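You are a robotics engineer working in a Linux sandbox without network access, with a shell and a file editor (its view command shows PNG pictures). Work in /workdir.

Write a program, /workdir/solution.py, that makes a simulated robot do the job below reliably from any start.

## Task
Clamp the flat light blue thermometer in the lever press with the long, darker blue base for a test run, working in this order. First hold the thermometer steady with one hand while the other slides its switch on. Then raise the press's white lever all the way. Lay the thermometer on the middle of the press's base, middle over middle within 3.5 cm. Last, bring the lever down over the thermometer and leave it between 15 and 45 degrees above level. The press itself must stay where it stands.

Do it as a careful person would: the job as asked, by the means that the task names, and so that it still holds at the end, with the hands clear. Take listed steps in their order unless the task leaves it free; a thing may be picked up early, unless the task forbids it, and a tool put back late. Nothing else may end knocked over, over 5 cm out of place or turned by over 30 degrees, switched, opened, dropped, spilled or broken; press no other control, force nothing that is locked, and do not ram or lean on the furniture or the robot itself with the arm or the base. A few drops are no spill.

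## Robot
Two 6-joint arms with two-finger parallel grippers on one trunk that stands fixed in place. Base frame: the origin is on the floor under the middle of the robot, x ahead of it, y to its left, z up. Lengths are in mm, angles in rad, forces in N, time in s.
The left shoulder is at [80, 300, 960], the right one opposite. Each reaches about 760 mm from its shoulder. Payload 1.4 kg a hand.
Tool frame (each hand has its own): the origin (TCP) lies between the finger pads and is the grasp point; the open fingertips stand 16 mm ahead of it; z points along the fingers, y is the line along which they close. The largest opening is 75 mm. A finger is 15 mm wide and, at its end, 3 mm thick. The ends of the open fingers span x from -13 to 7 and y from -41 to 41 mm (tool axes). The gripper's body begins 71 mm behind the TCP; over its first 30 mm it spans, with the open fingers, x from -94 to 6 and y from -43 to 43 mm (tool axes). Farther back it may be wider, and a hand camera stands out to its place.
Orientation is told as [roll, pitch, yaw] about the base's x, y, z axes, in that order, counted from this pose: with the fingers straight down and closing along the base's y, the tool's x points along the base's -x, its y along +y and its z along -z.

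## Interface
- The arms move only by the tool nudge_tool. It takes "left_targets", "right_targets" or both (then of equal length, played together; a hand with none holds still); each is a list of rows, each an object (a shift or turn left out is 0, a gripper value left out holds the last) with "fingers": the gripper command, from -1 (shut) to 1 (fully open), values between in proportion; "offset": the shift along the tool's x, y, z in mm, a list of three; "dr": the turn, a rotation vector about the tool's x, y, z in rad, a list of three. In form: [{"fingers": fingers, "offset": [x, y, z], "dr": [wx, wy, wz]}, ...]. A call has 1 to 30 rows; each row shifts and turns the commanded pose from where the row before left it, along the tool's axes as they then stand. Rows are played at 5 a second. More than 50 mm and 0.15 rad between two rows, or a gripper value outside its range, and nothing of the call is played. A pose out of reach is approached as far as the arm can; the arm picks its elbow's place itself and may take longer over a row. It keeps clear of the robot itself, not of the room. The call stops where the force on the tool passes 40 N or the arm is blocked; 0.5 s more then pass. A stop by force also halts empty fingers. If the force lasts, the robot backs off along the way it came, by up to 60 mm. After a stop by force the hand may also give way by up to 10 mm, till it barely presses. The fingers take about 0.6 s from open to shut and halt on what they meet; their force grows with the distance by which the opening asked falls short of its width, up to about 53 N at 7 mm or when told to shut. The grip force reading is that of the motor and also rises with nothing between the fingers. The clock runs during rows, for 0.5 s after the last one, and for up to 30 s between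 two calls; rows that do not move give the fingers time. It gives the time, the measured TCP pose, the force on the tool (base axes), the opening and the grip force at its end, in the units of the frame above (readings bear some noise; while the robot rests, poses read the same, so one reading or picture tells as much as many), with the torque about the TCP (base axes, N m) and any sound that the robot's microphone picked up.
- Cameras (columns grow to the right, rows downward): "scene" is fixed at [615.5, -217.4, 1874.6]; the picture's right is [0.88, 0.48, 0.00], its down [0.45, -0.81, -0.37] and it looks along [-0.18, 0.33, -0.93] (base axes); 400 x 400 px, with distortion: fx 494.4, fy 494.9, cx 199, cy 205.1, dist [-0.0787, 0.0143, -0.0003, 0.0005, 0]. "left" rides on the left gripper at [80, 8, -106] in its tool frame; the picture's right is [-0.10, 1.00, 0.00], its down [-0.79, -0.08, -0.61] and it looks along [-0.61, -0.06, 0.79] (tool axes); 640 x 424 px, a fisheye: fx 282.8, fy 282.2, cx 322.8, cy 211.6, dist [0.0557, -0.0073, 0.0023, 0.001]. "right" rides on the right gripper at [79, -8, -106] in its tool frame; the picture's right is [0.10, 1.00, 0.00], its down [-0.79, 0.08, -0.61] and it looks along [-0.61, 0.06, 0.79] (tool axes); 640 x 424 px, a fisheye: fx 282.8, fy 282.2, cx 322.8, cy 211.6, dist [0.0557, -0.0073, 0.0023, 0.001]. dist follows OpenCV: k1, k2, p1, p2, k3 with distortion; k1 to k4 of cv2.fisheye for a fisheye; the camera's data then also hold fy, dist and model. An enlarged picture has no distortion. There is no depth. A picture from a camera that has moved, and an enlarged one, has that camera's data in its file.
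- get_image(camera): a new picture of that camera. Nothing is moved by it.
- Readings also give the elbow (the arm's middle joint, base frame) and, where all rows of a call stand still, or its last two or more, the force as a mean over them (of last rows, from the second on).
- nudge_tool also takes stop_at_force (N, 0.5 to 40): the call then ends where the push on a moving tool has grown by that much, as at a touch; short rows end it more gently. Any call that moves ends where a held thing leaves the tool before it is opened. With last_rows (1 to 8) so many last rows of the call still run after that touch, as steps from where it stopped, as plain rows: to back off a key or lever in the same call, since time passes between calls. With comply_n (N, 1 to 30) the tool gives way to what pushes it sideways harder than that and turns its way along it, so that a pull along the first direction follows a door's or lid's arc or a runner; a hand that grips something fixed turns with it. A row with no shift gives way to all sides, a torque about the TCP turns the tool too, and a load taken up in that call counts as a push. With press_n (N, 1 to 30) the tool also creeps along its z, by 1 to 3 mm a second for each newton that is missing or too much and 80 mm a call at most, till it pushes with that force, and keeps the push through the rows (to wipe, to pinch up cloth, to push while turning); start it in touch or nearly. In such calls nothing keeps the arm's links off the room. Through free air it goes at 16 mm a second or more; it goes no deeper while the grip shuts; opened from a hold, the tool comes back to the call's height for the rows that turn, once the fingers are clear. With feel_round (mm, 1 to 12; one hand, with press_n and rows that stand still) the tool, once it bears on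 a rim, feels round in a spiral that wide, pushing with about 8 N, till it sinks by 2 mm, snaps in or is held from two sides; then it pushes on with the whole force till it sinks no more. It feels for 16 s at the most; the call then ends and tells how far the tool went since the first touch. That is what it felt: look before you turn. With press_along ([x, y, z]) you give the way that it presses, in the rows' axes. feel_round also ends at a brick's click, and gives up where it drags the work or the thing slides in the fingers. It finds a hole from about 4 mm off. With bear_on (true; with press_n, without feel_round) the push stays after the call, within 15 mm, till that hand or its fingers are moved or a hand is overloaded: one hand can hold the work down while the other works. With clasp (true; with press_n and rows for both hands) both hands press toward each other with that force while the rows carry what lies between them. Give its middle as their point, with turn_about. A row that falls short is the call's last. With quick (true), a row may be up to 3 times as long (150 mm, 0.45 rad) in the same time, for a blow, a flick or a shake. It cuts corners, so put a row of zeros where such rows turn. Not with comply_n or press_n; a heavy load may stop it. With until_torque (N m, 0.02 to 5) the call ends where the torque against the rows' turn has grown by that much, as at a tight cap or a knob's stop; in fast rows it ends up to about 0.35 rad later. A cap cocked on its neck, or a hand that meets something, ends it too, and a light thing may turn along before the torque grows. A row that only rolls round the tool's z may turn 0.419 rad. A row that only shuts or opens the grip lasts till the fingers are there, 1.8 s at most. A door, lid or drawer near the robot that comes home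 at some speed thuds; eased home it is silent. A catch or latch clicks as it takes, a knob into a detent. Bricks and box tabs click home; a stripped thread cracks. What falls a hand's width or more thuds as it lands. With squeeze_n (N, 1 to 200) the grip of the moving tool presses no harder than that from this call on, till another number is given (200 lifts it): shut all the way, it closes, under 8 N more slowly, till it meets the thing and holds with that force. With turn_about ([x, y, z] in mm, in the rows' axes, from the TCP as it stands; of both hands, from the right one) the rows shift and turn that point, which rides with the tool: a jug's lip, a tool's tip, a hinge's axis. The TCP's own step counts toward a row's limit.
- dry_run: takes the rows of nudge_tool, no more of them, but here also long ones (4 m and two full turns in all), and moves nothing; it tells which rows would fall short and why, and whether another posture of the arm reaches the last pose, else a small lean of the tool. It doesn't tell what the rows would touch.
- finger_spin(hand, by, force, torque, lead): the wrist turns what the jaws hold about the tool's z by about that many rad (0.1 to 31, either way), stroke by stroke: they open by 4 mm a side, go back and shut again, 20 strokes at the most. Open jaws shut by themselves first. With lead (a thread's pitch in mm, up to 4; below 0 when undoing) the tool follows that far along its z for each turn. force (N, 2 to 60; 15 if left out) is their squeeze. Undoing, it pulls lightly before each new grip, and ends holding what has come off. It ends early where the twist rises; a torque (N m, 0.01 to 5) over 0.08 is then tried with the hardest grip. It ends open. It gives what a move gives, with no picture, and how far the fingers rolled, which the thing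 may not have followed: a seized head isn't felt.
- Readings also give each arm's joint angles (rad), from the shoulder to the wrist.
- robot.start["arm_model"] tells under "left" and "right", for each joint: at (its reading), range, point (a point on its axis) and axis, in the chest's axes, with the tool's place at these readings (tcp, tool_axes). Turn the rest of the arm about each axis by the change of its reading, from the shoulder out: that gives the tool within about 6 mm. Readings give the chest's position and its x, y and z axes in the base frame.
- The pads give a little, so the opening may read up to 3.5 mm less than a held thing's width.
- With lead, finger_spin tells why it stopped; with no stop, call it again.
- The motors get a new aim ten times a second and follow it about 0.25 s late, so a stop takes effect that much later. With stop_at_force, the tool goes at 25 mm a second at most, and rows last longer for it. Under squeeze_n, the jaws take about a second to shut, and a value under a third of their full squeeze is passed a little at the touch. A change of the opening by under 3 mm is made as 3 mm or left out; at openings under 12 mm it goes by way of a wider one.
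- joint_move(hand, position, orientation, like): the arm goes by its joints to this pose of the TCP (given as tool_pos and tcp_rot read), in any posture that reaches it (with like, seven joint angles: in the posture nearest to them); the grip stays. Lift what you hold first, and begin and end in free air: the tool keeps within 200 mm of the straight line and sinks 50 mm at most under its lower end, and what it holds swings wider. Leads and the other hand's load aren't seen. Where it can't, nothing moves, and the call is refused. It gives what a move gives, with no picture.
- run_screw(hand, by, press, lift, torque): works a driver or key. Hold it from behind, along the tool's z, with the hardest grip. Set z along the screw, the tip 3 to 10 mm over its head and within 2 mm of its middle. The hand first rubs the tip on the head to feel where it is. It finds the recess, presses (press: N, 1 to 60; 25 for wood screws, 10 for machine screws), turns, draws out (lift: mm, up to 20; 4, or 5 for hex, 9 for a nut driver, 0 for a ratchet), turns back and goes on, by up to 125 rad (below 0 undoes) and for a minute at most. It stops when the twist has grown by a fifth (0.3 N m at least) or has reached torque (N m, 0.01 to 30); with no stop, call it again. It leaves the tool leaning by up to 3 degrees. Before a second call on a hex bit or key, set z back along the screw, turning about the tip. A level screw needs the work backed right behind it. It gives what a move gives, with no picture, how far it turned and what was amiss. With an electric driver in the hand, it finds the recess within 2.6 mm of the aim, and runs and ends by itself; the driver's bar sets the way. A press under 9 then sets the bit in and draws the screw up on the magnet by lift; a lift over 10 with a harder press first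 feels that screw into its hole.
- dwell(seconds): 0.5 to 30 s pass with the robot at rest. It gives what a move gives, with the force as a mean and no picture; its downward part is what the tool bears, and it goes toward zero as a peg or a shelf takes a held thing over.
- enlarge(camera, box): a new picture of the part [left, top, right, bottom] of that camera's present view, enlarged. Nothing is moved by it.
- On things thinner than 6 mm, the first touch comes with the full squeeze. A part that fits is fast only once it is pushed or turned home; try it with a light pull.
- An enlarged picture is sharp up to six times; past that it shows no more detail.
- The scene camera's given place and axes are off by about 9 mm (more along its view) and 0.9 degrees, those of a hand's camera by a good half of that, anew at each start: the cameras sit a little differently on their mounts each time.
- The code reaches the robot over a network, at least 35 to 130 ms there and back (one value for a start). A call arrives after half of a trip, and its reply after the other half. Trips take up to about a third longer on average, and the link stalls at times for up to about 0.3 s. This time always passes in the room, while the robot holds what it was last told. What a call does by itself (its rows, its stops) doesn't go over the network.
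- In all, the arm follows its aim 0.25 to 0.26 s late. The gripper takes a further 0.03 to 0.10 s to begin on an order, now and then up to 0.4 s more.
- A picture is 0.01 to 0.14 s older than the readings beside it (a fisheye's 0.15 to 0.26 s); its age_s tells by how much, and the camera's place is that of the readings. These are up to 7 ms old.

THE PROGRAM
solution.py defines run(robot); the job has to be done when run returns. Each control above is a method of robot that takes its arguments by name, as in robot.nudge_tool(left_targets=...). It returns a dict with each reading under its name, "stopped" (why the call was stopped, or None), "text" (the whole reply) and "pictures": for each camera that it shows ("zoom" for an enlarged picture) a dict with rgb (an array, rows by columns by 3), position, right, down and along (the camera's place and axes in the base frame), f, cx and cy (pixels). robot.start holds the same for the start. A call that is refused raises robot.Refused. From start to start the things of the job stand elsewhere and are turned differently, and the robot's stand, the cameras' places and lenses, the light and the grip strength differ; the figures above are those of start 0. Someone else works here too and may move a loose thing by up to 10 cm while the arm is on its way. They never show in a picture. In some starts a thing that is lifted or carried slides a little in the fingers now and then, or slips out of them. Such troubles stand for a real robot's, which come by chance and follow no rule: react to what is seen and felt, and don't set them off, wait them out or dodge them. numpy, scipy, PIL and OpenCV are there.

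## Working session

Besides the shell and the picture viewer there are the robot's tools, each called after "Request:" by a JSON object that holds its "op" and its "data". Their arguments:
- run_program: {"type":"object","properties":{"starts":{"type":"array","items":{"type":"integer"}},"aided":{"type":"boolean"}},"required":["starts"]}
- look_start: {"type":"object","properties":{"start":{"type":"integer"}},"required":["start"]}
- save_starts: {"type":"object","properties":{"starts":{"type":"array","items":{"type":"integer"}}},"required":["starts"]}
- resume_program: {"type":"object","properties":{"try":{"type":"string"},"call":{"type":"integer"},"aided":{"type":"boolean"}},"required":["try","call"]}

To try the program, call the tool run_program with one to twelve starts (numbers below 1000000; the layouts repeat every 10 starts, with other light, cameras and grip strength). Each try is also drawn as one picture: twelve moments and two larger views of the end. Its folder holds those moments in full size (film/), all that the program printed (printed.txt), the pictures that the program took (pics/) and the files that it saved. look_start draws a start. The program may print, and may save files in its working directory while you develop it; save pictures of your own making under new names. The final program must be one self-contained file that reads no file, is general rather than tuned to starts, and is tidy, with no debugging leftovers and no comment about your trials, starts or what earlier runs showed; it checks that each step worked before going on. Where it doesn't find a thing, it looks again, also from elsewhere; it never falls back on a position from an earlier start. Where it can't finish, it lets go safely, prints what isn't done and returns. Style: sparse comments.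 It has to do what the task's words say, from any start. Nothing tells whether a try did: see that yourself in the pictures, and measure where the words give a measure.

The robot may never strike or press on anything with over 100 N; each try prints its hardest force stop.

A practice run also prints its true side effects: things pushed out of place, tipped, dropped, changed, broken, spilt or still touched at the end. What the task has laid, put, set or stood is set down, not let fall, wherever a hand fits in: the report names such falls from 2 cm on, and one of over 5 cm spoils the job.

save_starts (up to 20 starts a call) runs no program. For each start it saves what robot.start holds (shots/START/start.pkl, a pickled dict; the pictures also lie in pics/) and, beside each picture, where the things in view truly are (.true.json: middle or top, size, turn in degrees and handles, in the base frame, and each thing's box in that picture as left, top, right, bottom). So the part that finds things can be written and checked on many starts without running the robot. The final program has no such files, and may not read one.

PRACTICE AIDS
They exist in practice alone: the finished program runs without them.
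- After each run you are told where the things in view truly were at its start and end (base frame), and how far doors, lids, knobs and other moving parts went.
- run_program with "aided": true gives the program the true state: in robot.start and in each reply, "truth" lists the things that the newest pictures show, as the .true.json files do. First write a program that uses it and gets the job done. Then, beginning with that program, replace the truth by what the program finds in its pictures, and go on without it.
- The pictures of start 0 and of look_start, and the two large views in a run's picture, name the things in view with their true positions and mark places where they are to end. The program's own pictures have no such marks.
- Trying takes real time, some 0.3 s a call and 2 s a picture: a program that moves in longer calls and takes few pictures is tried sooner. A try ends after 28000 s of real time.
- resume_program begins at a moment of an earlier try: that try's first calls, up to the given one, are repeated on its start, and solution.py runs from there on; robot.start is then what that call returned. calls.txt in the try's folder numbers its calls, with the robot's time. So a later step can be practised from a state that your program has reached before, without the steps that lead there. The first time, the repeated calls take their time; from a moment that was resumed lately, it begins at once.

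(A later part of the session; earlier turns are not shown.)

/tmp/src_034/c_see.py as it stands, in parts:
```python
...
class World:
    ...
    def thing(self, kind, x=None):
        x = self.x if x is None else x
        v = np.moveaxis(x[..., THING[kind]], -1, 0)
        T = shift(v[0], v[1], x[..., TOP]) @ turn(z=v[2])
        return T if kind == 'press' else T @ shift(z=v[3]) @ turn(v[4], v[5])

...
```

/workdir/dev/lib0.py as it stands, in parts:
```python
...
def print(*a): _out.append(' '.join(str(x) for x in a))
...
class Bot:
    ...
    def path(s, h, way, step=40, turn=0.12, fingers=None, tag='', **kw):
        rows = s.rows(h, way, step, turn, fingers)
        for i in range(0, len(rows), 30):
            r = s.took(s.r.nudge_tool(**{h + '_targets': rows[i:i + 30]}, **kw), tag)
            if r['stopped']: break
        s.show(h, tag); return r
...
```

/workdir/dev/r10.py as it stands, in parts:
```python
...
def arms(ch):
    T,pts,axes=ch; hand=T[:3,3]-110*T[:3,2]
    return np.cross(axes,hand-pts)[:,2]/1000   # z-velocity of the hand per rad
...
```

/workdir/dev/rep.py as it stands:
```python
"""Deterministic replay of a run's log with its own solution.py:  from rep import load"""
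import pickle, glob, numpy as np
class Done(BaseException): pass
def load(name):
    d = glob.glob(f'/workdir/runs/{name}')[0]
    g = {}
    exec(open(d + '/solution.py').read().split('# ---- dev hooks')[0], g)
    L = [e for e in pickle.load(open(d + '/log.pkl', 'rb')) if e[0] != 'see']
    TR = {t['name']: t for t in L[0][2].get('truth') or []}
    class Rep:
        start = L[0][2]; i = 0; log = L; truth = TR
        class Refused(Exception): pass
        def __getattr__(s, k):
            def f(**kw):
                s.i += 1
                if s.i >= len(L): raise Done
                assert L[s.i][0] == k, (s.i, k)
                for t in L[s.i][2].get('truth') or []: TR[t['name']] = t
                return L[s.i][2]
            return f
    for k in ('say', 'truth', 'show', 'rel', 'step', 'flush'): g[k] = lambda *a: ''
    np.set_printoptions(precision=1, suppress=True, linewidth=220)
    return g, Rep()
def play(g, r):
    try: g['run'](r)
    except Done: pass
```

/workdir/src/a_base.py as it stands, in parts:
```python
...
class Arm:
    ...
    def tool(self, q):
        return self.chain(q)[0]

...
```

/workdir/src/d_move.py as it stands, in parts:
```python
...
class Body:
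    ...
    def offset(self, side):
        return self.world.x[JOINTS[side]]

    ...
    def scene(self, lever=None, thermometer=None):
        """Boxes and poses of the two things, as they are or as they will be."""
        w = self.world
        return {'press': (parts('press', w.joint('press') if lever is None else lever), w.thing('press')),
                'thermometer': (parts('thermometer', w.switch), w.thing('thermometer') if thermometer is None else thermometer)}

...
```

Request:
{"op": "run_program", "data": {"starts": [265,240,270,272,275,282,285,274], "aided": true}}

```text
start 265: the program ran to its end; ended at 1249 s after 726 calls; force stops 0; side effects: none; picture: runs/034_start265/film.png
truly, at the start (base frame, mm): bath thermometer middle [545.0, -128.0, 891.0], turned -90.0 degrees; bath thermometer switch middle [510.0, -122.0, 907.0], slid to 0.0 (shut 0.0, open 13.0); pill crusher lever middle [541.0, 144.0, 926.0], turned to -0.0 degrees (shut 0.0, open 80.0); pill crusher middle [542.0, 139.0, 910.0], turned 104.0 degrees; brush cup middle [498.0, -480.0, 928.0], turned 0.0 degrees; press-on nail holder middle [628.0, 330.0, 894.0], turned -90.0 degrees; powder brush middle [470.0, -600.0, 888.0], turned 0.0 degrees; comb middle [633.0, -400.0, 883.0], turned -90.0 degrees; heated hair brush switch middle [648.0, -221.0, 916.0], slid to -0.0 (shut 0.0, open 13.0); powder brush middle [470.0, -635.0, 888.0], turned 0.0 degrees; press-on nail holder middle [683.0, 330.0, 894.0], turned -90.0 degrees; heat mat middle [648.0, -130.0, 881.0], turned -90.0 degrees; nail lamp start button middle [643.0, 465.0, 968.0], slid to -0.0 (shut 0.0, open 3.0); heated hair brush middle [648.0, -130.0, 901.0], turned -90.0 degrees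; left vanity bench cupboard door middle [387.0, 430.0, 495.0], turned to 0.0 degrees (shut 0.0, open 94.0); nail lamp middle [673.0, 510.0, 922.0], turned -90.0 degrees
truly, at the end (base frame, mm): bath thermometer middle [550.0, 136.0, 905.0], turned -66.0 degrees; bath thermometer switch middle [521.0, 115.0, 921.0], slid to 13.0 (shut 0.0, open 13.0); pill crusher lever middle [538.0, 158.0, 964.0], turned to 28.5 degrees (shut 0.0, open 80.0); pill crusher middle [543.0, 146.0, 910.0], turned 111.0 degrees; brush cup middle [498.0, -480.0, 928.0], turned 0.0 degrees; powder brush middle [470.0, -600.0, 888.0], turned 0.0 degrees; press-on nail holder middle [628.0, 330.0, 894.0], turned -90.0 degrees; heated hair brush switch middle [648.0, -221.0, 916.0], slid to -0.0 (shut 0.0, open 13.0); comb middle [633.0, -400.0, 883.0], turned -90.0 degrees; nail lamp start button middle [643.0, 465.0, 968.0], slid to -0.0 (shut 0.0, open 3.0); powder brush middle [470.0, -635.0, 888.0], turned 0.0 degrees; heat mat middle [648.0, -130.0, 881.0], turned -90.0 degrees; heated hair brush middle [648.0, -130.0, 901.0], turned -90.0 degrees; press-on nail holder middle [683.0, 330.0, 894.0], turned -90.0 degrees
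truly, parts that move: bath thermometer switch slides from 0 (shut) to 13 (open) mm: 0 at the start, 0 to 13 on the way, 13 at the end; pill crusher lever turns from 0 (shut) to 80 (open) degrees: -0 at the start, -0 to 80 on the way, 28.5 at the end; heated hair brush switch slides from 0 (shut) to 13 (open) mm: -0 at the start, -0 to -0 on the way, -0 at the end; nail lamp start button slides from 0 (shut) to 3 (open) mm: -0 at the start, -0 to -0 on the way, -0 at the end; left vanity bench cupboard door turns from 0 (shut) to 94 (open) degrees: 0 at the start, 0 to 0 on the way, 0 at the end; powder compact lid turns from 0 (shut) to 125 (open) degrees: -0 at the start, -0 to -0 on the way, -0 at the end; make-up mirror switch slides from 0 (shut) to 13 (open) mm: 0 at the start, 0 to 0 on the way, 0 at the end; brush washer start button slides from 0 (shut) to 3 (open) mm: -0 at the start, -0 to -0 on the way, -0 at the end

start 240: the program ran to its end; ended at 863 s after 520 calls; force stops 0; side effects: none; picture: runs/034_start240/film.png
truly, at the start (base frame, mm): bath thermometer middle [591.0, -47.0, 891.0], turned -90.0 degrees; bath thermometer switch middle [556.0, -41.0, 907.0], slid to 0.0 (shut 0.0, open 13.0); pill crusher lever middle [577.0, 121.0, 926.0], turned to -0.0 degrees (shut 0.0, open 80.0); pill crusher middle [572.0, 123.0, 910.0], turned -22.0 degrees; brush cup middle [548.0, -530.0, 928.0], turned 0.0 degrees; press-on nail holder middle [678.0, 280.0, 894.0], turned -90.0 degrees; heated hair brush switch middle [698.0, -271.0, 916.0], slid to -0.0 (shut 0.0, open 13.0); powder brush middle [520.0, -650.0, 888.0], turned 0.0 degrees; comb middle [683.0, -450.0, 883.0], turned -90.0 degrees; heat mat middle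 [698.0, -180.0, 881.0], turned -90.0 degrees; nail lamp start button middle [693.0, 415.0, 968.0], slid to -0.0 (shut 0.0, open 3.0); heated hair brush middle [698.0, -180.0, 901.0], turned -90.0 degrees; left vanity bench cupboard door middle [437.0, 380.0, 495.0], turned to 0.0 degrees (shut 0.0, open 94.0); press-on nail holder middle [733.0, 280.0, 894.0], turned -90.0 degrees; powder brush middle [520.0, -685.0, 888.0], turned 0.0 degrees
truly, at the end (base frame, mm): bath thermometer middle [572.0, 136.0, 905.0], turned -158.0 degrees; bath thermometer switch middle [552.0, 165.0, 921.0], slid to 13.0 (shut 0.0, open 13.0); pill crusher lever middle [605.0, 131.0, 969.0], turned to 32.4 degrees (shut 0.0, open 80.0); pill crusher middle [589.0, 131.0, 910.0], turned 0.0 degrees; brush cup middle [548.0, -530.0, 928.0], turned 0.0 degrees; press-on nail holder middle [678.0, 280.0, 894.0], turned -90.0 degrees; nail lamp start button middle [693.0, 415.0, 968.0], slid to -0.0 (shut 0.0, open 3.0); heated hair brush switch middle [698.0, -271.0, 916.0], slid to 0.0 (shut 0.0, open 13.0); powder brush middle [520.0, -650.0, 888.0], turned 0.0 degrees
truly, parts that move: bath thermometer switch slides from 0 (shut) to 13 (open) mm: 0 at the start, 0 to 13 on the way, 13 at the end; pill crusher lever turns from 0 (shut) to 80 (open) degrees: -0 at the start, -0 to 79.7 on the way, 32.4 at the end; heated hair brush switch slides from 0 (shut) to 13 (open) mm: -0 at the start, -0 to -0 on the way, 0 at the end; nail lamp start button slides from 0 (shut) to 3 (open) mm: -0 at the start, -0 to -0 on the way, -0 at the end; left vanity bench cupboard door turns from 0 (shut) to 94 (open) degrees: 0 at the start, 0 to 0 on the way, 0 at the end; powder compact lid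 turns from 0 (shut) to 125 (open) degrees: -0 at the start, -0 to -0 on the way, -0 at the end; make-up mirror switch slides from 0 (shut) to 13 (open) mm: 0 at the start, 0 to 0 on the way, 0 at the end; make-up mirror head turns from 0 (shut) to 30 (open) degrees: 0 at the start, 0 to 0 on the way, 0 at the end

start 270: the program ran to its end; ended at 736 s after 437 calls; force stops 0; side effects: none; picture: runs/034_start270/film.png
truly, at the start (base frame, mm): bath thermometer middle [591.0, -47.0, 891.0], turned -90.0 degrees; bath thermometer switch middle [556.0, -41.0, 907.0], slid to 0.0 (shut 0.0, open 13.0); pill crusher lever middle [577.0, 121.0, 926.0], turned to -0.0 degrees (shut 0.0, open 80.0); pill crusher middle [572.0, 123.0, 910.0], turned -22.0 degrees; brush cup middle [548.0, -530.0, 928.0], turned 0.0 degrees; press-on nail holder middle [678.0, 280.0, 894.0], turned -90.0 degrees; heated hair brush switch middle [698.0, -271.0, 916.0], slid to -0.0 (shut 0.0, open 13.0); powder brush middle [520.0, -650.0, 888.0], turned 0.0 degrees; comb middle [683.0, -450.0, 883.0], turned -90.0 degrees; heat mat middle [698.0, -180.0, 881.0], turned -90.0 degrees; nail lamp start button middle [693.0, 415.0, 968.0], slid to -0.0 (shut 0.0, open 3.0); heated hair brush middle [698.0, -180.0, 901.0], turned -90.0 degrees; left vanity bench cupboard door middle [437.0, 380.0, 495.0], turned to 0.0 degrees (shut 0.0, open 94.0); press-on nail holder middle [733.0, 280.0, 894.0], turned -90.0 degrees; powder brush middle [520.0, -685.0, 888.0], turned 0.0 degrees
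truly, at the end (base frame, mm): bath thermometer middle [560.0, 131.0, 905.0], turned -165.0 degrees; bath thermometer switch middle [544.0, 163.0, 921.0], slid to 13.0 (shut 0.0, open 13.0); pill crusher lever middle [591.0, 127.0, 967.0], turned to 31.2 degrees (shut 0.0, open 80.0); pill crusher middle [576.0, 128.0, 910.0], turned -4.0 degrees; brush cup middle [548.0, -530.0, 928.0], turned 0.0 degrees; press-on nail holder middle [678.0, 280.0, 894.0], turned -90.0 degrees; nail lamp start button middle [693.0, 415.0, 968.0], slid to -0.0 (shut 0.0, open 3.0); heated hair brush switch middle [698.0, -271.0, 916.0], slid to -0.0 (shut 0.0, open 13.0); powder brush middle [520.0, -650.0, 888.0], turned 0.0 degrees; comb middle [683.0, -450.0, 883.0], turned -90.0 degrees; heated hair brush middle [698.0, -180.0, 901.0], turned -90.0 degrees; heat mat middle [698.0, -180.0, 881.0], turned -90.0 degrees
truly, parts that move: bath thermometer switch slides from 0 (shut) to 13 (open) mm: 0 at the start, 0 to 13 on the way, 13 at the end; pill crusher lever turns from 0 (shut) to 80 (open) degrees: -0 at the start, -0 to 80 on the way, 31.2 at the end; heated hair brush switch slides from 0 (shut) to 13 (open) mm: -0 at the start, -0 to -0 on the way, -0 at the end; nail lamp start button slides from 0 (shut) to 3 (open) mm: -0 at the start, -0 to -0 on the way, -0 at the end; left vanity bench cupboard door turns from 0 (shut) to 94 (open) degrees: 0 at the start, 0 to 0 on the way, 0 at the end; powder compact lid turns from 0 (shut) to 125 (open) degrees: -0 at the start, -0 to -0 on the way, -0 at the end; make-up mirror switch slides from 0 (shut) to 13 (open) mm: 0 at the start, 0 to 0 on the way, 0 at the end; make-up mirror head turns from 0 (shut) to 30 (open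) degrees: 0 at the start, 0 to 0 on the way, 0 at the end

start 272: the program ran to its end; ended at 585 s after 352 calls; force stops 0; side effects: none; picture: runs/034_start272/film.png
truly, at the start (base frame, mm): bath thermometer middle [473.0, -78.0, 891.0], turned -90.0 degrees; bath thermometer switch middle [438.0, -72.0, 907.0], slid to 0.0 (shut 0.0, open 13.0); pill crusher lever middle [485.0, 167.0, 926.0], turned to -0.0 degrees (shut 0.0, open 80.0); pill crusher middle [489.0, 163.0, 910.0], turned 134.0 degrees; brush cup middle [498.0, -480.0, 928.0], turned 0.0 degrees; press-on nail holder middle [628.0, 330.0, 894.0], turned -90.0 degrees; powder brush middle [470.0, -600.0, 888.0], turned 0.0 degrees; comb middle [633.0, -400.0, 883.0], turned -90.0 degrees; heated hair brush switch middle [648.0, -221.0, 916.0], slid to -0.0 (shut 0.0, open 13.0); powder brush middle [470.0, -635.0, 888.0], turned 0.0 degrees; press-on nail holder middle [683.0, 330.0, 894.0], turned -90.0 degrees; nail lamp start button middle [643.0, 465.0, 968.0], slid to -0.0 (shut 0.0, open 3.0); heat mat middle [648.0, -130.0, 881.0], turned -90.0 degrees; heated hair brush middle [648.0, -130.0, 901.0], turned -90.0 degrees; left vanity bench cupboard door middle [387.0, 430.0, 495.0], turned to 0.0 degrees (shut 0.0, open 94.0); nail lamp middle [673.0, 510.0, 922.0], turned -90.0 degrees
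truly, at the end (base frame, mm): bath thermometer middle [503.0, 157.0, 905.0], turned 125.0 degrees; bath thermometer switch middle [527.0, 183.0, 921.0], slid to 13.0 (shut 0.0, open 13.0); pill crusher lever middle [480.0, 177.0, 968.0], turned to 31.7 degrees (shut 0.0, open 80.0); pill crusher middle [491.0, 166.0, 910.0], turned 135.0 degrees; brush cup middle [498.0, -480.0, 928.0], turned 0.0 degrees; press-on nail holder middle [628.0, 330.0, 894.0], turned -90.0 degrees; powder brush middle [470.0, -600.0, 888.0], turned 0.0 degrees; heated hair brush switch middle [648.0, -221.0, 916.0], slid to -0.0 (shut 0.0, open 13.0); nail lamp start button middle [643.0, 465.0, 968.0], slid to -0.0 (shut 0.0, open 3.0); comb middle [633.0, -400.0, 883.0], turned -90.0 degrees; press-on nail holder middle [683.0, 330.0, 894.0], turned -90.0 degrees; powder brush middle [470.0, -635.0, 888.0], turned 0.0 degrees; heat mat middle [648.0, -130.0, 881.0], turned -90.0 degrees; heated hair brush middle [648.0, -130.0, 901.0], turned -90.0 degrees; nail lamp middle [673.0, 510.0, 922.0], turned -90.0 degrees
truly, parts that move: bath thermometer switch slides from 0 (shut) to 13 (open) mm: 0 at the start, 0 to 13 on the way, 13 at the end; pill crusher lever turns from 0 (shut) to 80 (open) degrees: -0 at the start, -0 to 80 on the way, 31.7 at the end; heated hair brush switch slides from 0 (shut) to 13 (open) mm: -0 at the start, -0 to -0 on the way, -0 at the end; nail lamp start button slides from 0 (shut) to 3 (open) mm: -0 at the start, -0 to -0 on the way, -0 at the end; left vanity bench cupboard door turns from 0 (shut) to 94 (open) degrees: 0 at the start, 0 to 0 on the way, 0 at the end; powder compact lid turns from 0 (shut) to 125 (open) degrees: -0 at the start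, -0 to -0 on the way, -0 at the end; brush washer start button slides from 0 (shut) to 3 (open) mm: -0 at the start, -0 to -0 on the way, -0 at the end; felt bit turns from 0 (shut) to 360 (open) degrees: -0 at the start, -0 to -0 on the way, -0 at the end

start 275: the program ran to its end; ended at 657 s after 398 calls; force stops 0; side effects: none; picture: runs/034_start275/film.png
truly, at the start (base frame, mm): bath thermometer middle [545.0, -128.0, 891.0], turned -90.0 degrees; bath thermometer switch middle [510.0, -122.0, 907.0], slid to 0.0 (shut 0.0, open 13.0); pill crusher lever middle [541.0, 144.0, 926.0], turned to -0.0 degrees (shut 0.0, open 80.0); pill crusher middle [542.0, 139.0, 910.0], turned 104.0 degrees; brush cup middle [498.0, -480.0, 928.0], turned 0.0 degrees; press-on nail holder middle [628.0, 330.0, 894.0], turned -90.0 degrees; powder brush middle [470.0, -600.0, 888.0], turned 0.0 degrees; comb middle [633.0, -400.0, 883.0], turned -90.0 degrees; heated hair brush switch middle [648.0, -221.0, 916.0], slid to -0.0 (shut 0.0, open 13.0); powder brush middle [470.0, -635.0, 888.0], turned 0.0 degrees; press-on nail holder middle [683.0, 330.0, 894.0], turned -90.0 degrees; heat mat middle [648.0, -130.0, 881.0], turned -90.0 degrees; nail lamp start button middle [643.0, 465.0, 968.0], slid to -0.0 (shut 0.0, open 3.0); heated hair brush middle [648.0, -130.0, 901.0], turned -90.0 degrees; left vanity bench cupboard door middle [387.0, 430.0, 495.0], turned to 0.0 degrees (shut 0.0, open 94.0); nail lamp middle [673.0, 510.0, 922.0], turned -90.0 degrees
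truly, at the end (base frame, mm): bath thermometer middle [545.0, 133.0, 905.0], turned -66.0 degrees; bath thermometer switch middle [515.0, 113.0, 921.0], slid to 13.0 (shut 0.0, open 13.0); pill crusher lever middle [533.0, 162.0, 966.0], turned to 30.0 degrees (shut 0.0, open 80.0); pill crusher middle [536.0, 148.0, 910.0], turned 106.0 degrees; brush cup middle [498.0, -480.0, 928.0], turned 0.0 degrees; heated hair brush switch middle [648.0, -221.0, 916.0], slid to -0.0 (shut 0.0, open 13.0); press-on nail holder middle [628.0, 330.0, 894.0], turned -90.0 degrees; powder brush middle [470.0, -600.0, 888.0], turned 0.0 degrees; comb middle [633.0, -400.0, 883.0], turned -90.0 degrees; nail lamp start button middle [643.0, 465.0, 968.0], slid to -0.0 (shut 0.0, open 3.0); powder brush middle [470.0, -635.0, 888.0], turned 0.0 degrees; heat mat middle [648.0, -130.0, 881.0], turned -90.0 degrees; heated hair brush middle [648.0, -130.0, 901.0], turned -90.0 degrees; press-on nail holder middle [683.0, 330.0, 894.0], turned -90.0 degrees
truly, parts that move: bath thermometer switch slides from 0 (shut) to 13 (open) mm: 0 at the start, 0 to 13 on the way, 13 at the end; pill crusher lever turns from 0 (shut) to 80 (open) degrees: -0 at the start, -0 to 80 on the way, 30 at the end; heated hair brush switch slides from 0 (shut) to 13 (open) mm: -0 at the start, -0 to -0 on the way, -0 at the end; nail lamp start button slides from 0 (shut) to 3 (open) mm: -0 at the start, -0 to -0 on the way, -0 at the end; left vanity bench cupboard door turns from 0 (shut) to 94 (open) degrees: 0 at the start, 0 to 0 on the way, 0 at the end; powder compact lid turns from 0 (shut) to 125 (open) degrees: -0 at the start, -0 to -0 on the way, -0 at the end; make-up mirror switch slides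 from 0 (shut) to 13 (open) mm: 0 at the start, 0 to 0 on the way, 0 at the end; brush washer start button slides from 0 (shut) to 3 (open) mm: -0 at the start, -0 to -0 on the way, -0 at the end

start 282: the program ran to its end; ended at 565 s after 332 calls; force stops 0; side effects: none; picture: runs/034_start282/film.png
truly, at the start (base frame, mm): bath thermometer middle [473.0, -78.0, 891.0], turned -90.0 degrees; bath thermometer switch middle [438.0, -72.0, 907.0], slid to 0.0 (shut 0.0, open 13.0); pill crusher lever middle [485.0, 167.0, 926.0], turned to -0.0 degrees (shut 0.0, open 80.0); pill crusher middle [489.0, 163.0, 910.0], turned 134.0 degrees; brush cup middle [498.0, -480.0, 928.0], turned 0.0 degrees; press-on nail holder middle [628.0, 330.0, 894.0], turned -90.0 degrees; powder brush middle [470.0, -600.0, 888.0], turned 0.0 degrees; comb middle [633.0, -400.0, 883.0], turned -90.0 degrees; heated hair brush switch middle [648.0, -221.0, 916.0], slid to -0.0 (shut 0.0, open 13.0); powder brush middle [470.0, -635.0, 888.0], turned 0.0 degrees; press-on nail holder middle [683.0, 330.0, 894.0], turned -90.0 degrees; heat mat middle [648.0, -130.0, 881.0], turned -90.0 degrees; nail lamp start button middle [643.0, 465.0, 968.0], slid to -0.0 (shut 0.0, open 3.0); heated hair brush middle [648.0, -130.0, 901.0], turned -90.0 degrees; left vanity bench cupboard door middle [387.0, 430.0, 495.0], turned to 0.0 degrees (shut 0.0, open 94.0); nail lamp middle [673.0, 510.0, 922.0], turned -90.0 degrees
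truly, at the end (base frame, mm): bath thermometer middle [498.0, 155.0, 905.0], turned 124.0 degrees; bath thermometer switch middle [524.0, 181.0, 921.0], slid to 13.0 (shut 0.0, open 13.0); pill crusher lever middle [478.0, 177.0, 969.0], turned to 32.7 degrees (shut 0.0, open 80.0); pill crusher middle [489.0, 165.0, 910.0], turned 134.0 degrees; brush cup middle [498.0, -480.0, 928.0], turned 0.0 degrees; press-on nail holder middle [628.0, 330.0, 894.0], turned -90.0 degrees; powder brush middle [470.0, -600.0, 888.0], turned 0.0 degrees; heated hair brush switch middle [648.0, -221.0, 916.0], slid to -0.0 (shut 0.0, open 13.0); nail lamp start button middle [643.0, 465.0, 968.0], slid to -0.0 (shut 0.0, open 3.0); comb middle [633.0, -400.0, 883.0], turned -90.0 degrees; press-on nail holder middle [683.0, 330.0, 894.0], turned -90.0 degrees; powder brush middle [470.0, -635.0, 888.0], turned 0.0 degrees; heat mat middle [648.0, -130.0, 881.0], turned -90.0 degrees; heated hair brush middle [648.0, -130.0, 901.0], turned -90.0 degrees; nail lamp middle [673.0, 510.0, 922.0], turned -90.0 degrees
truly, parts that move: bath thermometer switch slides from 0 (shut) to 13 (open) mm: 0 at the start, 0 to 13 on the way, 13 at the end; pill crusher lever turns from 0 (shut) to 80 (open) degrees: -0 at the start, -0 to 79.4 on the way, 32.7 at the end; heated hair brush switch slides from 0 (shut) to 13 (open) mm: -0 at the start, -0 to -0 on the way, -0 at the end; nail lamp start button slides from 0 (shut) to 3 (open) mm: -0 at the start, -0 to -0 on the way, -0 at the end; left vanity bench cupboard door turns from 0 (shut) to 94 (open) degrees: 0 at the start, 0 to 0 on the way, 0 at the end; powder compact lid turns from 0 (shut) to 125 (open) degrees: -0 at the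 start, -0 to -0 on the way, -0 at the end; brush washer start button slides from 0 (shut) to 3 (open) mm: -0 at the start, -0 to -0 on the way, -0 at the end; felt bit turns from 0 (shut) to 360 (open) degrees: -0 at the start, -0 to -0 on the way, -0 at the end

start 285: the program ran to its end; ended at 620 s after 391 calls; force stops 0; side effects: none; picture: runs/034_start285/film.png
truly, at the start (base frame, mm): bath thermometer middle [545.0, -128.0, 891.0], turned -90.0 degrees; bath thermometer switch middle [510.0, -122.0, 907.0], slid to 0.0 (shut 0.0, open 13.0); pill crusher lever middle [541.0, 144.0, 926.0], turned to -0.0 degrees (shut 0.0, open 80.0); pill crusher middle [542.0, 139.0, 910.0], turned 104.0 degrees; brush cup middle [498.0, -480.0, 928.0], turned 0.0 degrees; press-on nail holder middle [628.0, 330.0, 894.0], turned -90.0 degrees; powder brush middle [470.0, -600.0, 888.0], turned 0.0 degrees; comb middle [633.0, -400.0, 883.0], turned -90.0 degrees; heated hair brush switch middle [648.0, -221.0, 916.0], slid to -0.0 (shut 0.0, open 13.0); powder brush middle [470.0, -635.0, 888.0], turned 0.0 degrees; press-on nail holder middle [683.0, 330.0, 894.0], turned -90.0 degrees; heat mat middle [648.0, -130.0, 881.0], turned -90.0 degrees; nail lamp start button middle [643.0, 465.0, 968.0], slid to -0.0 (shut 0.0, open 3.0); heated hair brush middle [648.0, -130.0, 901.0], turned -90.0 degrees; left vanity bench cupboard door middle [387.0, 430.0, 495.0], turned to 0.0 degrees (shut 0.0, open 94.0); nail lamp middle [673.0, 510.0, 922.0], turned -90.0 degrees
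truly, at the end (base frame, mm): bath thermometer middle [542.0, 125.0, 905.0], turned -47.0 degrees; bath thermometer switch middle [521.0, 96.0, 921.0], slid to 13.0 (shut 0.0, open 13.0); pill crusher lever middle [535.0, 158.0, 965.0], turned to 29.1 degrees (shut 0.0, open 80.0); pill crusher middle [538.0, 145.0, 910.0], turned 104.0 degrees; brush cup middle [498.0, -480.0, 928.0], turned 0.0 degrees; heated hair brush switch middle [649.0, -221.0, 916.0], slid to 0.0 (shut 0.0, open 13.0); powder brush middle [470.0, -600.0, 888.0], turned 0.0 degrees; press-on nail holder middle [628.0, 330.0, 894.0], turned -90.0 degrees; comb middle [633.0, -400.0, 883.0], turned -90.0 degrees; nail lamp start button middle [643.0, 465.0, 968.0], slid to -0.0 (shut 0.0, open 3.0); powder brush middle [470.0, -635.0, 888.0], turned 0.0 degrees; heat mat middle [649.0, -130.0, 881.0], turned -90.0 degrees; heated hair brush middle [649.0, -130.0, 901.0], turned -90.0 degrees; press-on nail holder middle [683.0, 330.0, 894.0], turned -90.0 degrees
truly, parts that move: bath thermometer switch slides from 0 (shut) to 13 (open) mm: 0 at the start, 0 to 13 on the way, 13 at the end; pill crusher lever turns from 0 (shut) to 80 (open) degrees: -0 at the start, -0 to 80 on the way, 29.1 at the end; heated hair brush switch slides from 0 (shut) to 13 (open) mm: -0 at the start, -0 to -0 on the way, 0 at the end; nail lamp start button slides from 0 (shut) to 3 (open) mm: -0 at the start, -0 to -0 on the way, -0 at the end; left vanity bench cupboard door turns from 0 (shut) to 94 (open) degrees: 0 at the start, 0 to 0 on the way, 0 at the end; powder compact lid turns from 0 (shut) to 125 (open) degrees: -0 at the start, -0 to -0 on the way, -0 at the end; make-up mirror switch slides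 from 0 (shut) to 13 (open) mm: 0 at the start, 0 to 0 on the way, 0 at the end; brush washer start button slides from 0 (shut) to 3 (open) mm: -0 at the start, -0 to -0 on the way, -0 at the end

start 274: the program ran to its end; ended at 768 s after 475 calls; force stops 0; side effects: pill press was pushed out of place; picture: runs/034_start274/film.png
truly, at the start (base frame, mm): bath thermometer middle [505.0, -115.0, 891.0], turned -90.0 degrees; bath thermometer switch middle [470.0, -109.0, 907.0], slid to 0.0 (shut 0.0, open 13.0); pill crusher lever middle [490.0, 35.0, 926.0], turned to -0.0 degrees (shut 0.0, open 80.0); pill crusher middle [488.0, 40.0, 910.0], turned -72.0 degrees; brush cup middle [498.0, -480.0, 928.0], turned 0.0 degrees; press-on nail holder middle [628.0, 330.0, 894.0], turned -90.0 degrees; powder brush middle [470.0, -600.0, 888.0], turned 0.0 degrees; comb middle [633.0, -400.0, 883.0], turned -90.0 degrees; heated hair brush switch middle [648.0, -221.0, 916.0], slid to -0.0 (shut 0.0, open 13.0); powder brush middle [470.0, -635.0, 888.0], turned 0.0 degrees; press-on nail holder middle [683.0, 330.0, 894.0], turned -90.0 degrees; nail lamp start button middle [643.0, 465.0, 968.0], slid to -0.0 (shut 0.0, open 3.0); heat mat middle [648.0, -130.0, 881.0], turned -90.0 degrees; heated hair brush middle [648.0, -130.0, 901.0], turned -90.0 degrees; left vanity bench cupboard door middle [387.0, 430.0, 495.0], turned to 0.0 degrees (shut 0.0, open 94.0); nail lamp middle [673.0, 510.0, 922.0], turned -90.0 degrees
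truly, at the end (base frame, mm): bath thermometer middle [469.0, 189.0, 891.0], turned 89.0 degrees; bath thermometer switch middle [504.0, 195.0, 907.0], slid to 12.9 (shut 0.0, open 13.0); pill crusher lever middle [595.0, 16.0, 1007.0], turned to 79.7 degrees (shut 0.0, open 80.0); pill crusher middle [606.0, 81.0, 910.0], turned -100.0 degrees; brush cup middle [498.0, -480.0, 928.0], turned 0.0 degrees; press-on nail holder middle [628.0, 330.0, 894.0], turned -90.0 degrees; powder brush middle [470.0, -600.0, 888.0], turned 0.0 degrees; nail lamp start button middle [643.0, 465.0, 968.0], slid to -0.0 (shut 0.0, open 3.0); heated hair brush switch middle [641.0, -224.0, 916.0], slid to 0.0 (shut 0.0, open 13.0); comb middle [633.0, -400.0, 883.0], turned -90.0 degrees; powder brush middle [470.0, -635.0, 888.0], turned 0.0 degrees; press-on nail holder middle [683.0, 330.0, 894.0], turned -90.0 degrees; heat mat middle [656.0, -134.0, 881.0], turned -100.0 degrees; heated hair brush middle [656.0, -134.0, 901.0], turned -100.0 degrees; nail lamp middle [673.0, 510.0, 922.0], turned -90.0 degrees
truly, parts that move: bath thermometer switch slides from 0 (shut) to 13 (open) mm: 0 at the start, 0 to 13 on the way, 12.9 at the end; pill crusher lever turns from 0 (shut) to 80 (open) degrees: -0 at the start, -0 to 80 on the way, 79.7 at the end; heated hair brush switch slides from 0 (shut) to 13 (open) mm: -0 at the start, -0 to -0 on the way, 0 at the end; nail lamp start button slides from 0 (shut) to 3 (open) mm: -0 at the start, -0 to -0 on the way, -0 at the end; left vanity bench cupboard door turns from 0 (shut) to 94 (open) degrees: 0 at the start, 0 to 0 on the way, 0 at the end; powder compact lid turns from 0 (shut) to 125 (open) degrees: -0 at the start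, -0 to -0 on the way, -0 at the end; brush washer start button slides from 0 (shut) to 3 (open) mm: -0 at the start, -0 to -0 on the way, -0 at the end; felt bit turns from 0 (shut) to 360 (open) degrees: -0 at the start, -0 to -0 on the way, -0 at the end
Not done: laying the thermometer on the base, lowering the lever (it made no headway).
```

```bash
cd /workdir; python dev/st.py 034 274,240,270,265; grep -n -E "^STROKE|^LEG|^SWITCH|^PUT|BACK|!!|FAILED|END|  down|  hover|  grasp|sound" runs/034_start274/out.txt | sed 's/ t0 / /g' | cut -c1-170 | head -40
```

```text
034/240 0>20r l26 h20 a4.8 s11 W20- sl25 at -54,-6 eff 15/16/29 to 19 tilt 0 d -1,-0,0  
034/240 21>40r l21 h18 a5.6 s15 W18- sl40 at -54,3 eff 14/16/24 to 39 tilt 2 d 9,4,6  
034/240 40>70l l17 h18 a3.4 s12 W24+ sl0 at -53,16 eff 14/15/18 to 70 tilt 0 d 0,0,0  
034/240 70>80l l23 h20 a1.6 s42 W27+ sl0 FAILED the right hand did not get to the press 
034/240 70>80l l25 h20 a2.1 s28 W26+ sl0 at -75,-12 eff 18/19/19 to 79 tilt 1 d 7,-3,-1  
034/240 80>61r l17 h18 a3.3 s20 W20+ sl33 at -54,-20 eff 11/12/19 to 61 tilt 0 d -1,-0,0  
034/240 62>32r l19 h24 a4.2 s50 W22- sl33 at -73,-21 eff 14/15/18 to 33 tilt 0 d -2,5,4  
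034/265 0>10l l12 h14 a3.1 s19 W18- sl25 at -22,12 eff 0/16/16 to -1 tilt 0 d -0,-1,0  er did not give 
034/265 0>20r l16 h16 a4.0 s2 W21- sl25 FAILED the left hand did not get to the press 
034/265 0>20r l16 h16 a3.9 s2 W21- sl25 at -20,15 eff 15/16/18 to 19 tilt 1 d 0,1,0  
034/265 22>41r l18 h16 a3.2 s9 W21- sl25 at -51,6 eff 15/18/21 to 40 tilt 1 d -0,3,1  
034/265 42>80r l27 h14 a3.4 s34 W18+ sl0 at -76,19 eff 14/15/29 to 62 tilt 1 d 10,3,3  e grip gave way 
034/265 60>80r l24 h12 a3.1 s50 W16+ sl40 at -67,7 eff 16/17/28 to 67 tilt 0 d 10,3,3  e grip gave way 
034/265 64>80r l26 h14 a4.3 s0 W19+ sl25 at -66,21 eff 14/15/14 to 82 tilt 0 d 7,1,1  
034/265 80>61r l17 h18 a1.7 s16 W19+ sl33 at -57,21 eff 14/15/18 to 62 tilt 0 d -0,-1,-1  
034/265 62>42r l21 h22 a1.9 s18 W21- sl33 at -74,17 eff 0/8/26 to 62 tilt 0 d 1,-0,0  e grip gave way 
034/265 62>42r l21 h30 a2.7 s23 W20+ sl33 FAILED the right hand did not get to the press 
034/265 62>52r l21 h24 a1.9 s27 W21- sl33 at -71,22 eff 0/8/22 to 62 tilt 0 d 0,-0,0  e grip gave way 
034/265 61>42r l21 h24 a2.8 s17 W21- sl33 at -67,22 eff 0/8/26 to 62 tilt 0 d 0,-0,0  e grip gave way 
034/265 61>32r l17 h22 a3.4 s25 W18- sl33 at -71,20 eff 14/15/19 to 32 tilt 0 d -0,-1,-1  
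034/270 0>20r l25 h20 a5.0 s7 W20- sl25 at -68,-7 eff 14/17/29 to 20 tilt 0 d 0,-1,-1  
034/270 21>40r l21 h18 a5.7 s15 W18- sl40 at -55,2 eff 0/15/29 to 21 tilt 2 d 1,1,2  e grip gave way 
034/270 22>42r l20 h18 a6.8 s29 W20- sl40 at -68,-1 eff 16/17/23 to 40 tilt 1 d 1,15,13  
034/270 42>61l l18 h20 a4.7 s19 W25+ sl0 at -66,10 eff 10/10/20 to 61 tilt 0 d 0,0,0  
034/270 61>80l l24 h18 a3.7 s24 W25+ sl0 at -74,16 eff 15/16/16 to 80 tilt 0 d 3,0,1  
034/270 80>51r l15 h18 a4.1 s16 W21+ sl33 at -56,-20 eff 8/8/17 to 52 tilt 0 d -1,2,1  
034/270 54>32r l14 h30 a1.7 s30 W23- sl33 at -71,-21 eff 14/15/14 to 33 tilt 0 d 0,0,0  
034/274 0>10r l27 h18 a2.6 s3 W18- sl25 at -55,-6 eff 11/12/29 to 11 tilt 0 d 0,0,0  
034/274 11>51l l16 h14 a2.2 s12 W32- sl0 at -78,4 eff 8/10/19 to 50 tilt 0 d 0,0,0  
034/274 50>80l l22 h20 a2.5 s43 W28+ sl0 at -76,-4 eff 7/9/8 to 81 tilt 0 d 1,-0,-1  
18:LEG right (-36,0,18 p-15 r0-) [ 449.9 -231.   879.7] -80.0
26:  grasp 43.7 |T th 505 -115 891 y-90 sw0.0 pr 488 40 910 y-72 L-0.0
29:  hover 43.7 (-36,-1,19 p-15 r-0-) |T th 434 -227 908 y-171 t1 sw0.0 pr 488 40 910 y-72 L-0.0
32:  down [-0.1 -2.  -0.7] |T th 433 -227 891 y-171 sw0.0 pr 488 40 910 y-72 L-0.0
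33:SWITCH right (34,0,20 p30 r0-) (-43,-13,29 p-43 r19-)
39:  grasp 43.7 |T th 435 -226 891 y-170 sw0.0 pr 488 40 910 y-72 L-0.0
52:PUT BACK [10.  -9.6 -0. ] left 20 |T th 438 -226 891 y-171 sw13.0 pr 488 40 910 y-72 L-0.0
64:  BACK [ 5.2 -7.  -0.3] |T th 438 -226 891 y-171 sw13.0 pr 494 36 910 y-72 L-0.0
65:STROKE 0.0 [10r l27 h18 a2.6 s3 W18- sl25] [30r l25 h18 a3.4 s11 W18- sl25] [80l l20 h20 a2.5 s11 W28+ sl0] gz [ 0.7 -0.2 -0.7] hz [-0.2  0.7 -0.7]
82:  END 11.38 |T th 438 -226 891 y-171 sw13.0 pr 494 36 910 y-73 L11.4
83:STROKE 11.38 [51l l16 h14 a2.2 s12 W32- sl0] [80l l22 h20 a2.5 s69 W27+ sl0] gz [-0.3  0.5 -0.8] hz [ 0.9  0.  -0.5]
100:  END 50.39 |T th 438 -226 891 y-171 sw13.0 pr 494 36 910 y-73 L50.0
101:STROKE 50.39 [80l l22 h20 a2.5 s43 W28+ sl0] gz [-0.3  0.5 -0.8] hz [ 0.4 -0.2 -0.9]
117:  END 80.0 |T th 438 -226 891 y-171 sw13.0 pr 494 35 910 y-73 L79.9
118:LEG right (41,0,18 p30 r0+) [497.3  60.7 888.4] -171.35
124:  grasp 43.7 |T th 438 -226 891 y-170 sw13.0 pr 494 35 910 y-73 L79.9
126:  hover 43.7 (41,0,18 p30 r0+) |T th 477 48 910 y98 t5 sw13.0 pr 555 72 910 y-85 L79.7
134:  down [35.3 23.3  0.2] |T th 521 69 899 y86 t8 sw13.0 pr 606 81 910 y-100 L79.7
142:LEG left (8,0,18 p30 r0+) [515.9 264.  874.2] -140.0
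150:  grasp 43.7 |T th 521 69 899 y87 t8 sw13.0 pr 606 81 910 y-100 L79.7
153:  hover 43.7 (7,0,17 p30 r-0+) |T th 513 250 916 y129 t1 sw13.0 pr 606 81 910 y-100 L79.7
156:  down [-0.1 -0.9  2.3] |T th 514 250 891 y129 sw13.0 pr 606 81 910 y-100 L79.7
163:LEG left (8,0,18 p30 r0+) [493.9 231.  874.3] -140.0
171:  grasp 43.7 |T th 514 250 891 y129 sw13.0 pr 606 81 910 y-100 L79.7
174:  hover 43.7 (7,0,18 p29 r-0+) |T th 491 220 905 y129 t1 sw13.0 pr 606 81 910 y-100 L79.7
177:  down [-0.8 -0.5  1.2] |T th 492 220 891 y129 sw13.0 pr 606 81 910 y-100 L79.7
184:LEG left (8,0,18 p30 r0+) [515.9 264.  874.6] -140.0
192:  grasp 43.7 |T th 493 219 891 y129 sw13.0 pr 606 81 910 y-100 L79.7
195:  hover 43.7 (6,0,18 p30 r-0+) |T th 513 252 907 y128 t1 sw13.0 pr 606 81 910 y-100 L79.7
198:  down [-0.8  0.7  0.6] |T th 515 251 891 y129 sw13.0 pr 606 81 910 y-100 L79.7
205:LEG left (8,0,18 p30 r0+) [493.9 231.  874.6] -140.0
213:  grasp 43.7 |T th 516 251 891 y129 sw13.0 pr 606 81 910 y-100 L79.7
216:  hover 43.7 (8,-0,18 p30 r-0+) |T th 492 222 907 y129 t1 sw13.0 pr 606 81 910 y-100 L79.7
219:  down [ 0.1 -1.3  0.5] |T th 491 221 891 y129 sw13.0 pr 606 81 910 y-100 L79.7
225:LEG left (8,0,18 p30 r0+) [515.9 264.  874.6] -140.0
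233:  grasp 43.7 |T th 491 221 891 y129 sw13.0 pr 606 81 910 y-100 L79.7
235:  hover 42.9 (8,0,18 p30 r0+) |T th 509 247 891 y129 sw13.0 pr 606 81 910 y-100 L79.7
238:  down [-1.9  6.1  0.2] |T th 520 248 891 y129 sw13.0 pr 606 81 910 y-100 L79.7
245:LEG left (8,0,18 p30 r0+) [493.9 231.  874.6] -140.0
253:  grasp 43.7 |T th 520 247 891 y129 sw13.0 pr 606 81 910 y-100 L79.7
```

```bash
cd /workdir && sed -n '1,17p;45,52p;111,134p' runs/034_start274/out.txt | cut -c1-165; ls runs/034_start274/film
```

```text
  see 0 left finge True (0.9, 70) 
  see 0 right finge True (0.94, 73) 
  see 5 scene press True (0.94, 189) moved [ 2.   0.4 -6.1] [-0.3 -0.1 -0.7] at [480.5  37.  879.5] -72.7 j-0.2
  see 5 scene press True (0.95, 190) moved [ 2.   0.4 -6.3] [-0.3 -0.1 -0.7] at [479.9  37.  879.2] -72.7 j-0.1
  see 5 scene press True (0.94, 189) moved [-0.  -0.   0.1] [-0.  0. -0.] at [480.6  37.1 879.5] -72.7 j-0.2
  see 7 scene therm True (0.98, 127) moved [ 0.5 -1.1 -0.3] [ 0.   0.1 -0.1] at [ 497.1 -118.9  879.7] -0.1 j-0.2
  see 7 scene therm True (0.97, 126) moved [ 0.5 -1.1 -0.3] [ 0.   0.1 -0.1] at [ 497.1 -118.9  879.7] -0.1 j-0.2
  see 10 left press True (0.85, 151) moved [6.1 4.2 5.5] [-0.3 -2.3 -0.5] at [484.3  43.  877.6] -73.0 j-0.2
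  see 10 left press True (0.83, 146) moved [6.1 4.3 5.6] [-0.1 -2.2 -0.5] at [483.7  41.6 878.6] -72.7 j-0.2
  see 10 left press True (0.85, 151) moved [ 0.1  0.  -0.2] [-0.  -0.1 -0.1] at [483.8  42.2 878.3] -72.7 j-0.1
  see 10 left press False (0.84, 149) moved [ 0. -0.  0.] [ 0.  0. -0.] at [483.7  41.6 878.6] -72.7 j-0.2
  see 13 right press True (0.92, 153) moved [ 4.8 -4.1 -5.7] [-4.1  1.6  0.8] at [504.3  37.2 879.6] -71.4 j-0.1
  see 13 right press False (0.82, 135) moved [ 0. -0. -0.] [-0.  0.  0.] at [483.8  42.2 878.3] -72.7 j-0.1
  see 13 right press True (0.92, 153) moved [-0.  -0.  -0.1] [-0.1  0.   0. ] at [504.8  37.2 879.7] -71.3 j-0.1
  see 15 scene therm True (0.96, 125) moved [ 0.1 -0.1 -0.2] [0. 0. 0.] at [ 499.2 -112.8  879.7] 0.0 j-0.1
  see 15 scene therm True (0.98, 127) moved [ 0.  -0.1 -0.2] [ 0.  0. -0.] at [ 499.2 -112.8  879.6] 0.0 j-0.1
SURVEY |T th 505 -115 891 y-90 t0 sw0.0 pr 488 40 910 y-72 t0 L-0.0
  see 50 left therm True (0.83, 49) moved [ 1.1 -0.2  0.5] [ 0.1 -0.1 -0.1] at [ 445.6 -222.1  877.8] -79.7 j-0.1
  straddle left [-1.4  0.6  0.5] 
  touch 41.4 |T th 435 -226 891 y-170 t0 sw0.2 pr 488 40 910 y-72 t0 L-0.0
  pinch 24 26.2 |T th 438 -226 891 y-171 t0 sw13.0 pr 488 40 910 y-72 t0 L-0.0
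  see 59 scene therm True (0.86, 114) moved [ 1.2  6.6 -0.1] [-0.  -0.   0.2] at [ 452.3 -222.1  878.1] -79.4 j-0.1
  see 59 scene therm True (0.9, 119) moved [1.1 6.5 0.6] [ 0.6 -0.1  0.2] at [ 449.1 -220.5  880.1] -79.8 j-0.1
  display 1.13 |T th 438 -226 891 y-171 t0 sw13.0 pr 488 40 910 y-72 t0 L-0.0
PUT BACK [10.  -9.6 -0. ] left 20 |T th 438 -226 891 y-171 t0 sw13.0 pr 488 40 910 y-72 t0 L-0.0
  see 196 left press True (0.79, 152) moved [-0.4  3.2  0.5] [ 0.5 -0.1  0.3] at [503.7  49.4 874.7] -71.0 j80.4
  see 201 scene press True (0.97, 191) moved [ 1.8 -2.5  0. ] [-0.  -0.  -0.4] at [501.8  46.9 874.7] -71.3 j80.2
  see 201 scene press True (0.96, 190) moved [ 1.7 -2.5 -0. ] [ 0.  -0.  -0.4] at [502.   46.8 874.4] -71.3 j80.2
  see 201 scene press True (0.97, 192) moved [ 0. -0.  0.] [-0. -0.  0.] at [502.1  46.8 874.4] -71.3 j80.2
  see 202 scene therm True (0.96, 126) moved [-0.8 -0.2 -0.1] [-0. -0.  0.] at [ 451.5 -215.8  874.4] -79.7 j80.2
  see 202 scene therm True (0.97, 127) moved [ 0.1  0.  -0.1] [-0. -0. -0.] at [ 451.9 -216.6  872.6] -79.7 j80.2
  END 80.0 |T th 438 -226 891 y-171 t0 sw13.0 pr 494 35 910 y-73 t0 L79.9
LEG right (41,0,18 p30 r0+) [497.3  60.7 888.4] -171.35
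  see 205 right therm True (0.88, 108) moved [-0.5 -5.2  0.1] [-0.6 -0.2  0.5] at [ 449.2 -216.4  874.5] -79.2 j80.2
  see 205 right therm True (0.83, 101) moved [-0.9 -5.3  1.8] [-0.7  0.   0.4] at [ 451.6 -216.5  873.2] -79.7 j80.2
  see 213 right therm True (0.77, 78) moved [-3.5 -0.3 -1.7] [-0.2  0.   0.3] at [ 451.1 -213.   874.8] -79.3 j80.1
  see 213 right therm False (0.64, 66) moved [-0.  0. -0.] [ 0. -0.  0.] at [ 451.6 -216.5  873.2] -79.7 j80.2
  straddle right [3.2 1.7 1.8] 
  grasp 43.7 |T th 438 -226 891 y-170 t0 sw13.0 pr 494 35 910 y-73 t0 L79.9
  see 217 right therm False (0.44, 42) moved [ 0.  0. -0.] [ 0. -0. -0.] at [487.   58.2 900.1] -170.8 j80.1
  hover 43.7 (41,0,18 p30 r0+) |T th 477 48 910 y98 t5 sw13.0 pr 555 72 910 y-85 t0 L79.7
  see 218 scene press True (0.87, 137) moved [-17.2  69.1   0. ] [  0.  -0. -12.] at [561.8  85.2 874.8] -83.4 j80.1
  see 218 scene press False (0.0, 0) moved [0. 0. 0.] [-0. -0.  0.] at [501.9  46.8 874.8] -71.4 j80.1
  see 218 scene press True (0.89, 140) moved [ 0. -0.  0.] [ 0. -0.  0.] at [561.8  85.1 874.8] -83.4 j80.0
  see 218 scene press False (0.87, 138) moved [ 0.  0. -0.] [ 0.  0. -0.] at [561.8  85.2 874.8] -83.4 j80.1
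  see 219 right press True (0.89, 41) moved [2.7 3.2 5. ] [ 0.6  0.2 -0.5] at [561.9  85.3 874.7] -83.4 j80.0
  see 228 right therm True (0.59, 60) moved [41.8 23.1 -0.6] [0.5 2.8 2. ] at [517.3  79.4 888.2] 178.7 j80.0
  see 228 right therm True (0.68, 86) moved [35.3 23.3  0.4] [0.9 9.1 0.7] at [523.6  78.8 888.8] 177.5 j80.0
  down [35.3 23.3  0.2] |T th 521 69 899 y86 t8 sw13.0 pr 606 81 910 y-100 t0 L79.7
00_0s.png
01_14s.png
02_50s.png
03_77s.png
04_103s.png
05_154s.png
06_240s.png
07_299s.png
08_384s.png
09_478s.png
10_663s.png
11_768s.png
```

```bash
cd /workdir && OMP_NUM_THREADS=1 timeout 570 python - <<'EOF'
import sys; sys.path.insert(0,'dev')
from rep import *
import pickle
g, r = load('034_start274')
Body=g['Body']; conv=Body.convey
def spy(self, side, way, weight):
    if r.i<200: return conv(self, side, way, weight)
    A=self.arms[side]; w=self.world; press=self.scene()['press']; P=g['inv'](w.thing('press'))
    G=g['inv'](w.thing('thermometer'))@self.tool(side); i0=r.i
    for q in way[::1]:
        c,ra=g['arm_balls'](A,q,44); d=g['distance'](*press,c)-ra; k=d.argmin()
        X=A.tool(q)@g['inv'](G); pts=g['carry'](X,g['FOOTPRINT'])
        print(np.degrees(q).round(), 'tcp', g['place'](P@A.tool(q)).round(), 'ball',k, round(d[k]), g['carry'](P,c[k][None])[0].round(), 'th', round(g['distance'](*press,pts).min()-11))
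    ok=conv(self, side, way, weight)
    for i in range(i0+1,r.i+1): print(i, len(r.log[i][1]['right_targets']), r.log[i][2]['t'], r.log[i][2]['right_ft_force'], r.log[i][2]['stopped'])
    print(np.degrees(self.q(side)).round(1), np.degrees(way[-1]).round(1), np.degrees(self.offset(side)))
    raise Done
Body.convey=spy
play(g,r)
EOF
```

```text
[   0.   33.   61.   92.  -29. -102.] tcp [ 270. -137.   50.] ball 37 167 [238. -98. 141.] th 106
[  2.  28.  68.  86. -30. -94.] tcp [ 259. -143.   50.] ball 37 162 [ 230. -102.  141.] th 99
[  3.  24.  74.  80. -30. -87.] tcp [ 247. -150.   50.] ball 37 158 [ 222. -106.  141.] th 92
[  5.  20.  80.  74. -30. -79.] tcp [ 234. -156.   50.] ball 37 154 [ 213. -110.  141.] th 86
[  7.  18.  82.  70. -29. -72.] tcp [ 221. -154.   50.] ball 37 146 [ 204. -107.  141.] th 75
[  9.  17.  85.  66. -28. -65.] tcp [ 208. -152.   50.] ball 37 137 [ 194. -103.  141.] th 65
[ 12.  15.  87.  63. -26. -58.] tcp [ 195. -150.   50.] ball 37 128 [ 184. -101.  141.] th 55
[ 14.  14.  88.  59. -24. -52.] tcp [ 181. -148.   50.] ball 37 119 [174. -98. 141.] th 46
[ 16.  14.  89.  56. -22. -45.] tcp [ 168. -145.   50.] ball 37 110 [164. -95. 141.] th 39
[ 19.  13.  90.  54. -20. -39.] tcp [ 154. -143.   50.] ball 37 101 [153. -92. 141.] th 32
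[ 22.  13.  91.  51. -17. -33.] tcp [ 140. -141.   50.] ball 37 92 [143. -90. 141.] th 28
[ 24.  13.  91.  50. -15. -27.] tcp [ 127. -138.   50.] ball 37 84 [132. -88. 141.] th 24
[ 27.  13.  91.  48. -12. -21.] tcp [ 113. -135.   50.] ball 37 76 [122. -85. 141.] th 19
[ 29.  14.  90.  47.  -9. -15.] tcp [  98. -132.   50.] ball 37 68 [111. -83. 141.] th 15
[32. 15. 89. 47. -5. -9.] tcp [  84. -129.   50.] ball 37 62 [100. -81. 141.] th 13
[34. 16. 87. 47. -2. -4.] tcp [  70. -125.   50.] ball 37 57 [ 89. -78. 141.] th 14
[37. 18. 85. 47.  1.  1.] tcp [  56. -122.   50.] ball 37 53 [ 78. -76. 141.] th 12
[38. 20. 82. 48.  3.  6.] tcp [  44. -115.   50.] ball 37 47 [ 69. -71. 141.] th 10
[40. 23. 78. 49.  6. 10.] tcp [  35. -105.   50.] ball 37 38 [ 62. -62. 141.] th 11
[41. 26. 73. 51.  8. 14.] tcp [ 25. -94.  50.] ball 37 31 [ 55. -53. 141.] th 10
[42. 29. 68. 54. 10. 17.] tcp [ 16. -84.  50.] ball 37 25 [ 48. -44. 141.] th 10
[42. 33. 63. 56. 12. 21.] tcp [  6. -73.  50.] ball 37 22 [ 40. -36. 141.] th 10
[43. 37. 56. 60. 14. 25.] tcp [ -3. -62.  50.] ball 37 22 [ 33. -27. 141.] th 10
[44. 41. 49. 64. 15. 28.] tcp [-12. -51.  50.] ball 0 22 [-36. -45.  37.] th 11
[45. 47. 40. 69. 17. 32.] tcp [-22. -40.  50.] ball 0 20 [-45. -32.  37.] th 13
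215 30 405.0 [-7.2, -3.1, -2.7] None
216 24 410.4 [-6.9, -6.5, -2.3] None
[44.8 46.4 40.6 70.  16.  32.2] [44.7 46.6 39.7 68.7 17.1 32.2] [ 2.1 -0.2  0.3 -4.2  2.3  0.2]Traceback (most recent call last):
  File "<string>", line 1300, in move_thermometer
  File "<stdin>", line 17, in spy
rep.Done

During handling of the above exception, another exception occurred:

Traceback (most recent call last):
  File "<stdin>", line 19, in <module>
  File "/workdir/dev/rep.py", line 25, in play
    try: g['run'](r)
         ~~~~~~~~^^^
  File "<string>", line 1576, in run
  File "<string>", line 1557, in until
  File "<string>", line 1368, in lay
  File "<string>", line 1320, in move_thermometer
  File "<string>", line 1239, in let_go
  File "<string>", line 707, in fingers
  File "<string>", line 683, in send
  File "/workdir/dev/rep.py", line 17, in f
    assert L[s.i][0] == k, (s.i, k)
           ^^^^^^^^^^^^^^
AssertionError: (217, 'nudge_tool')
```

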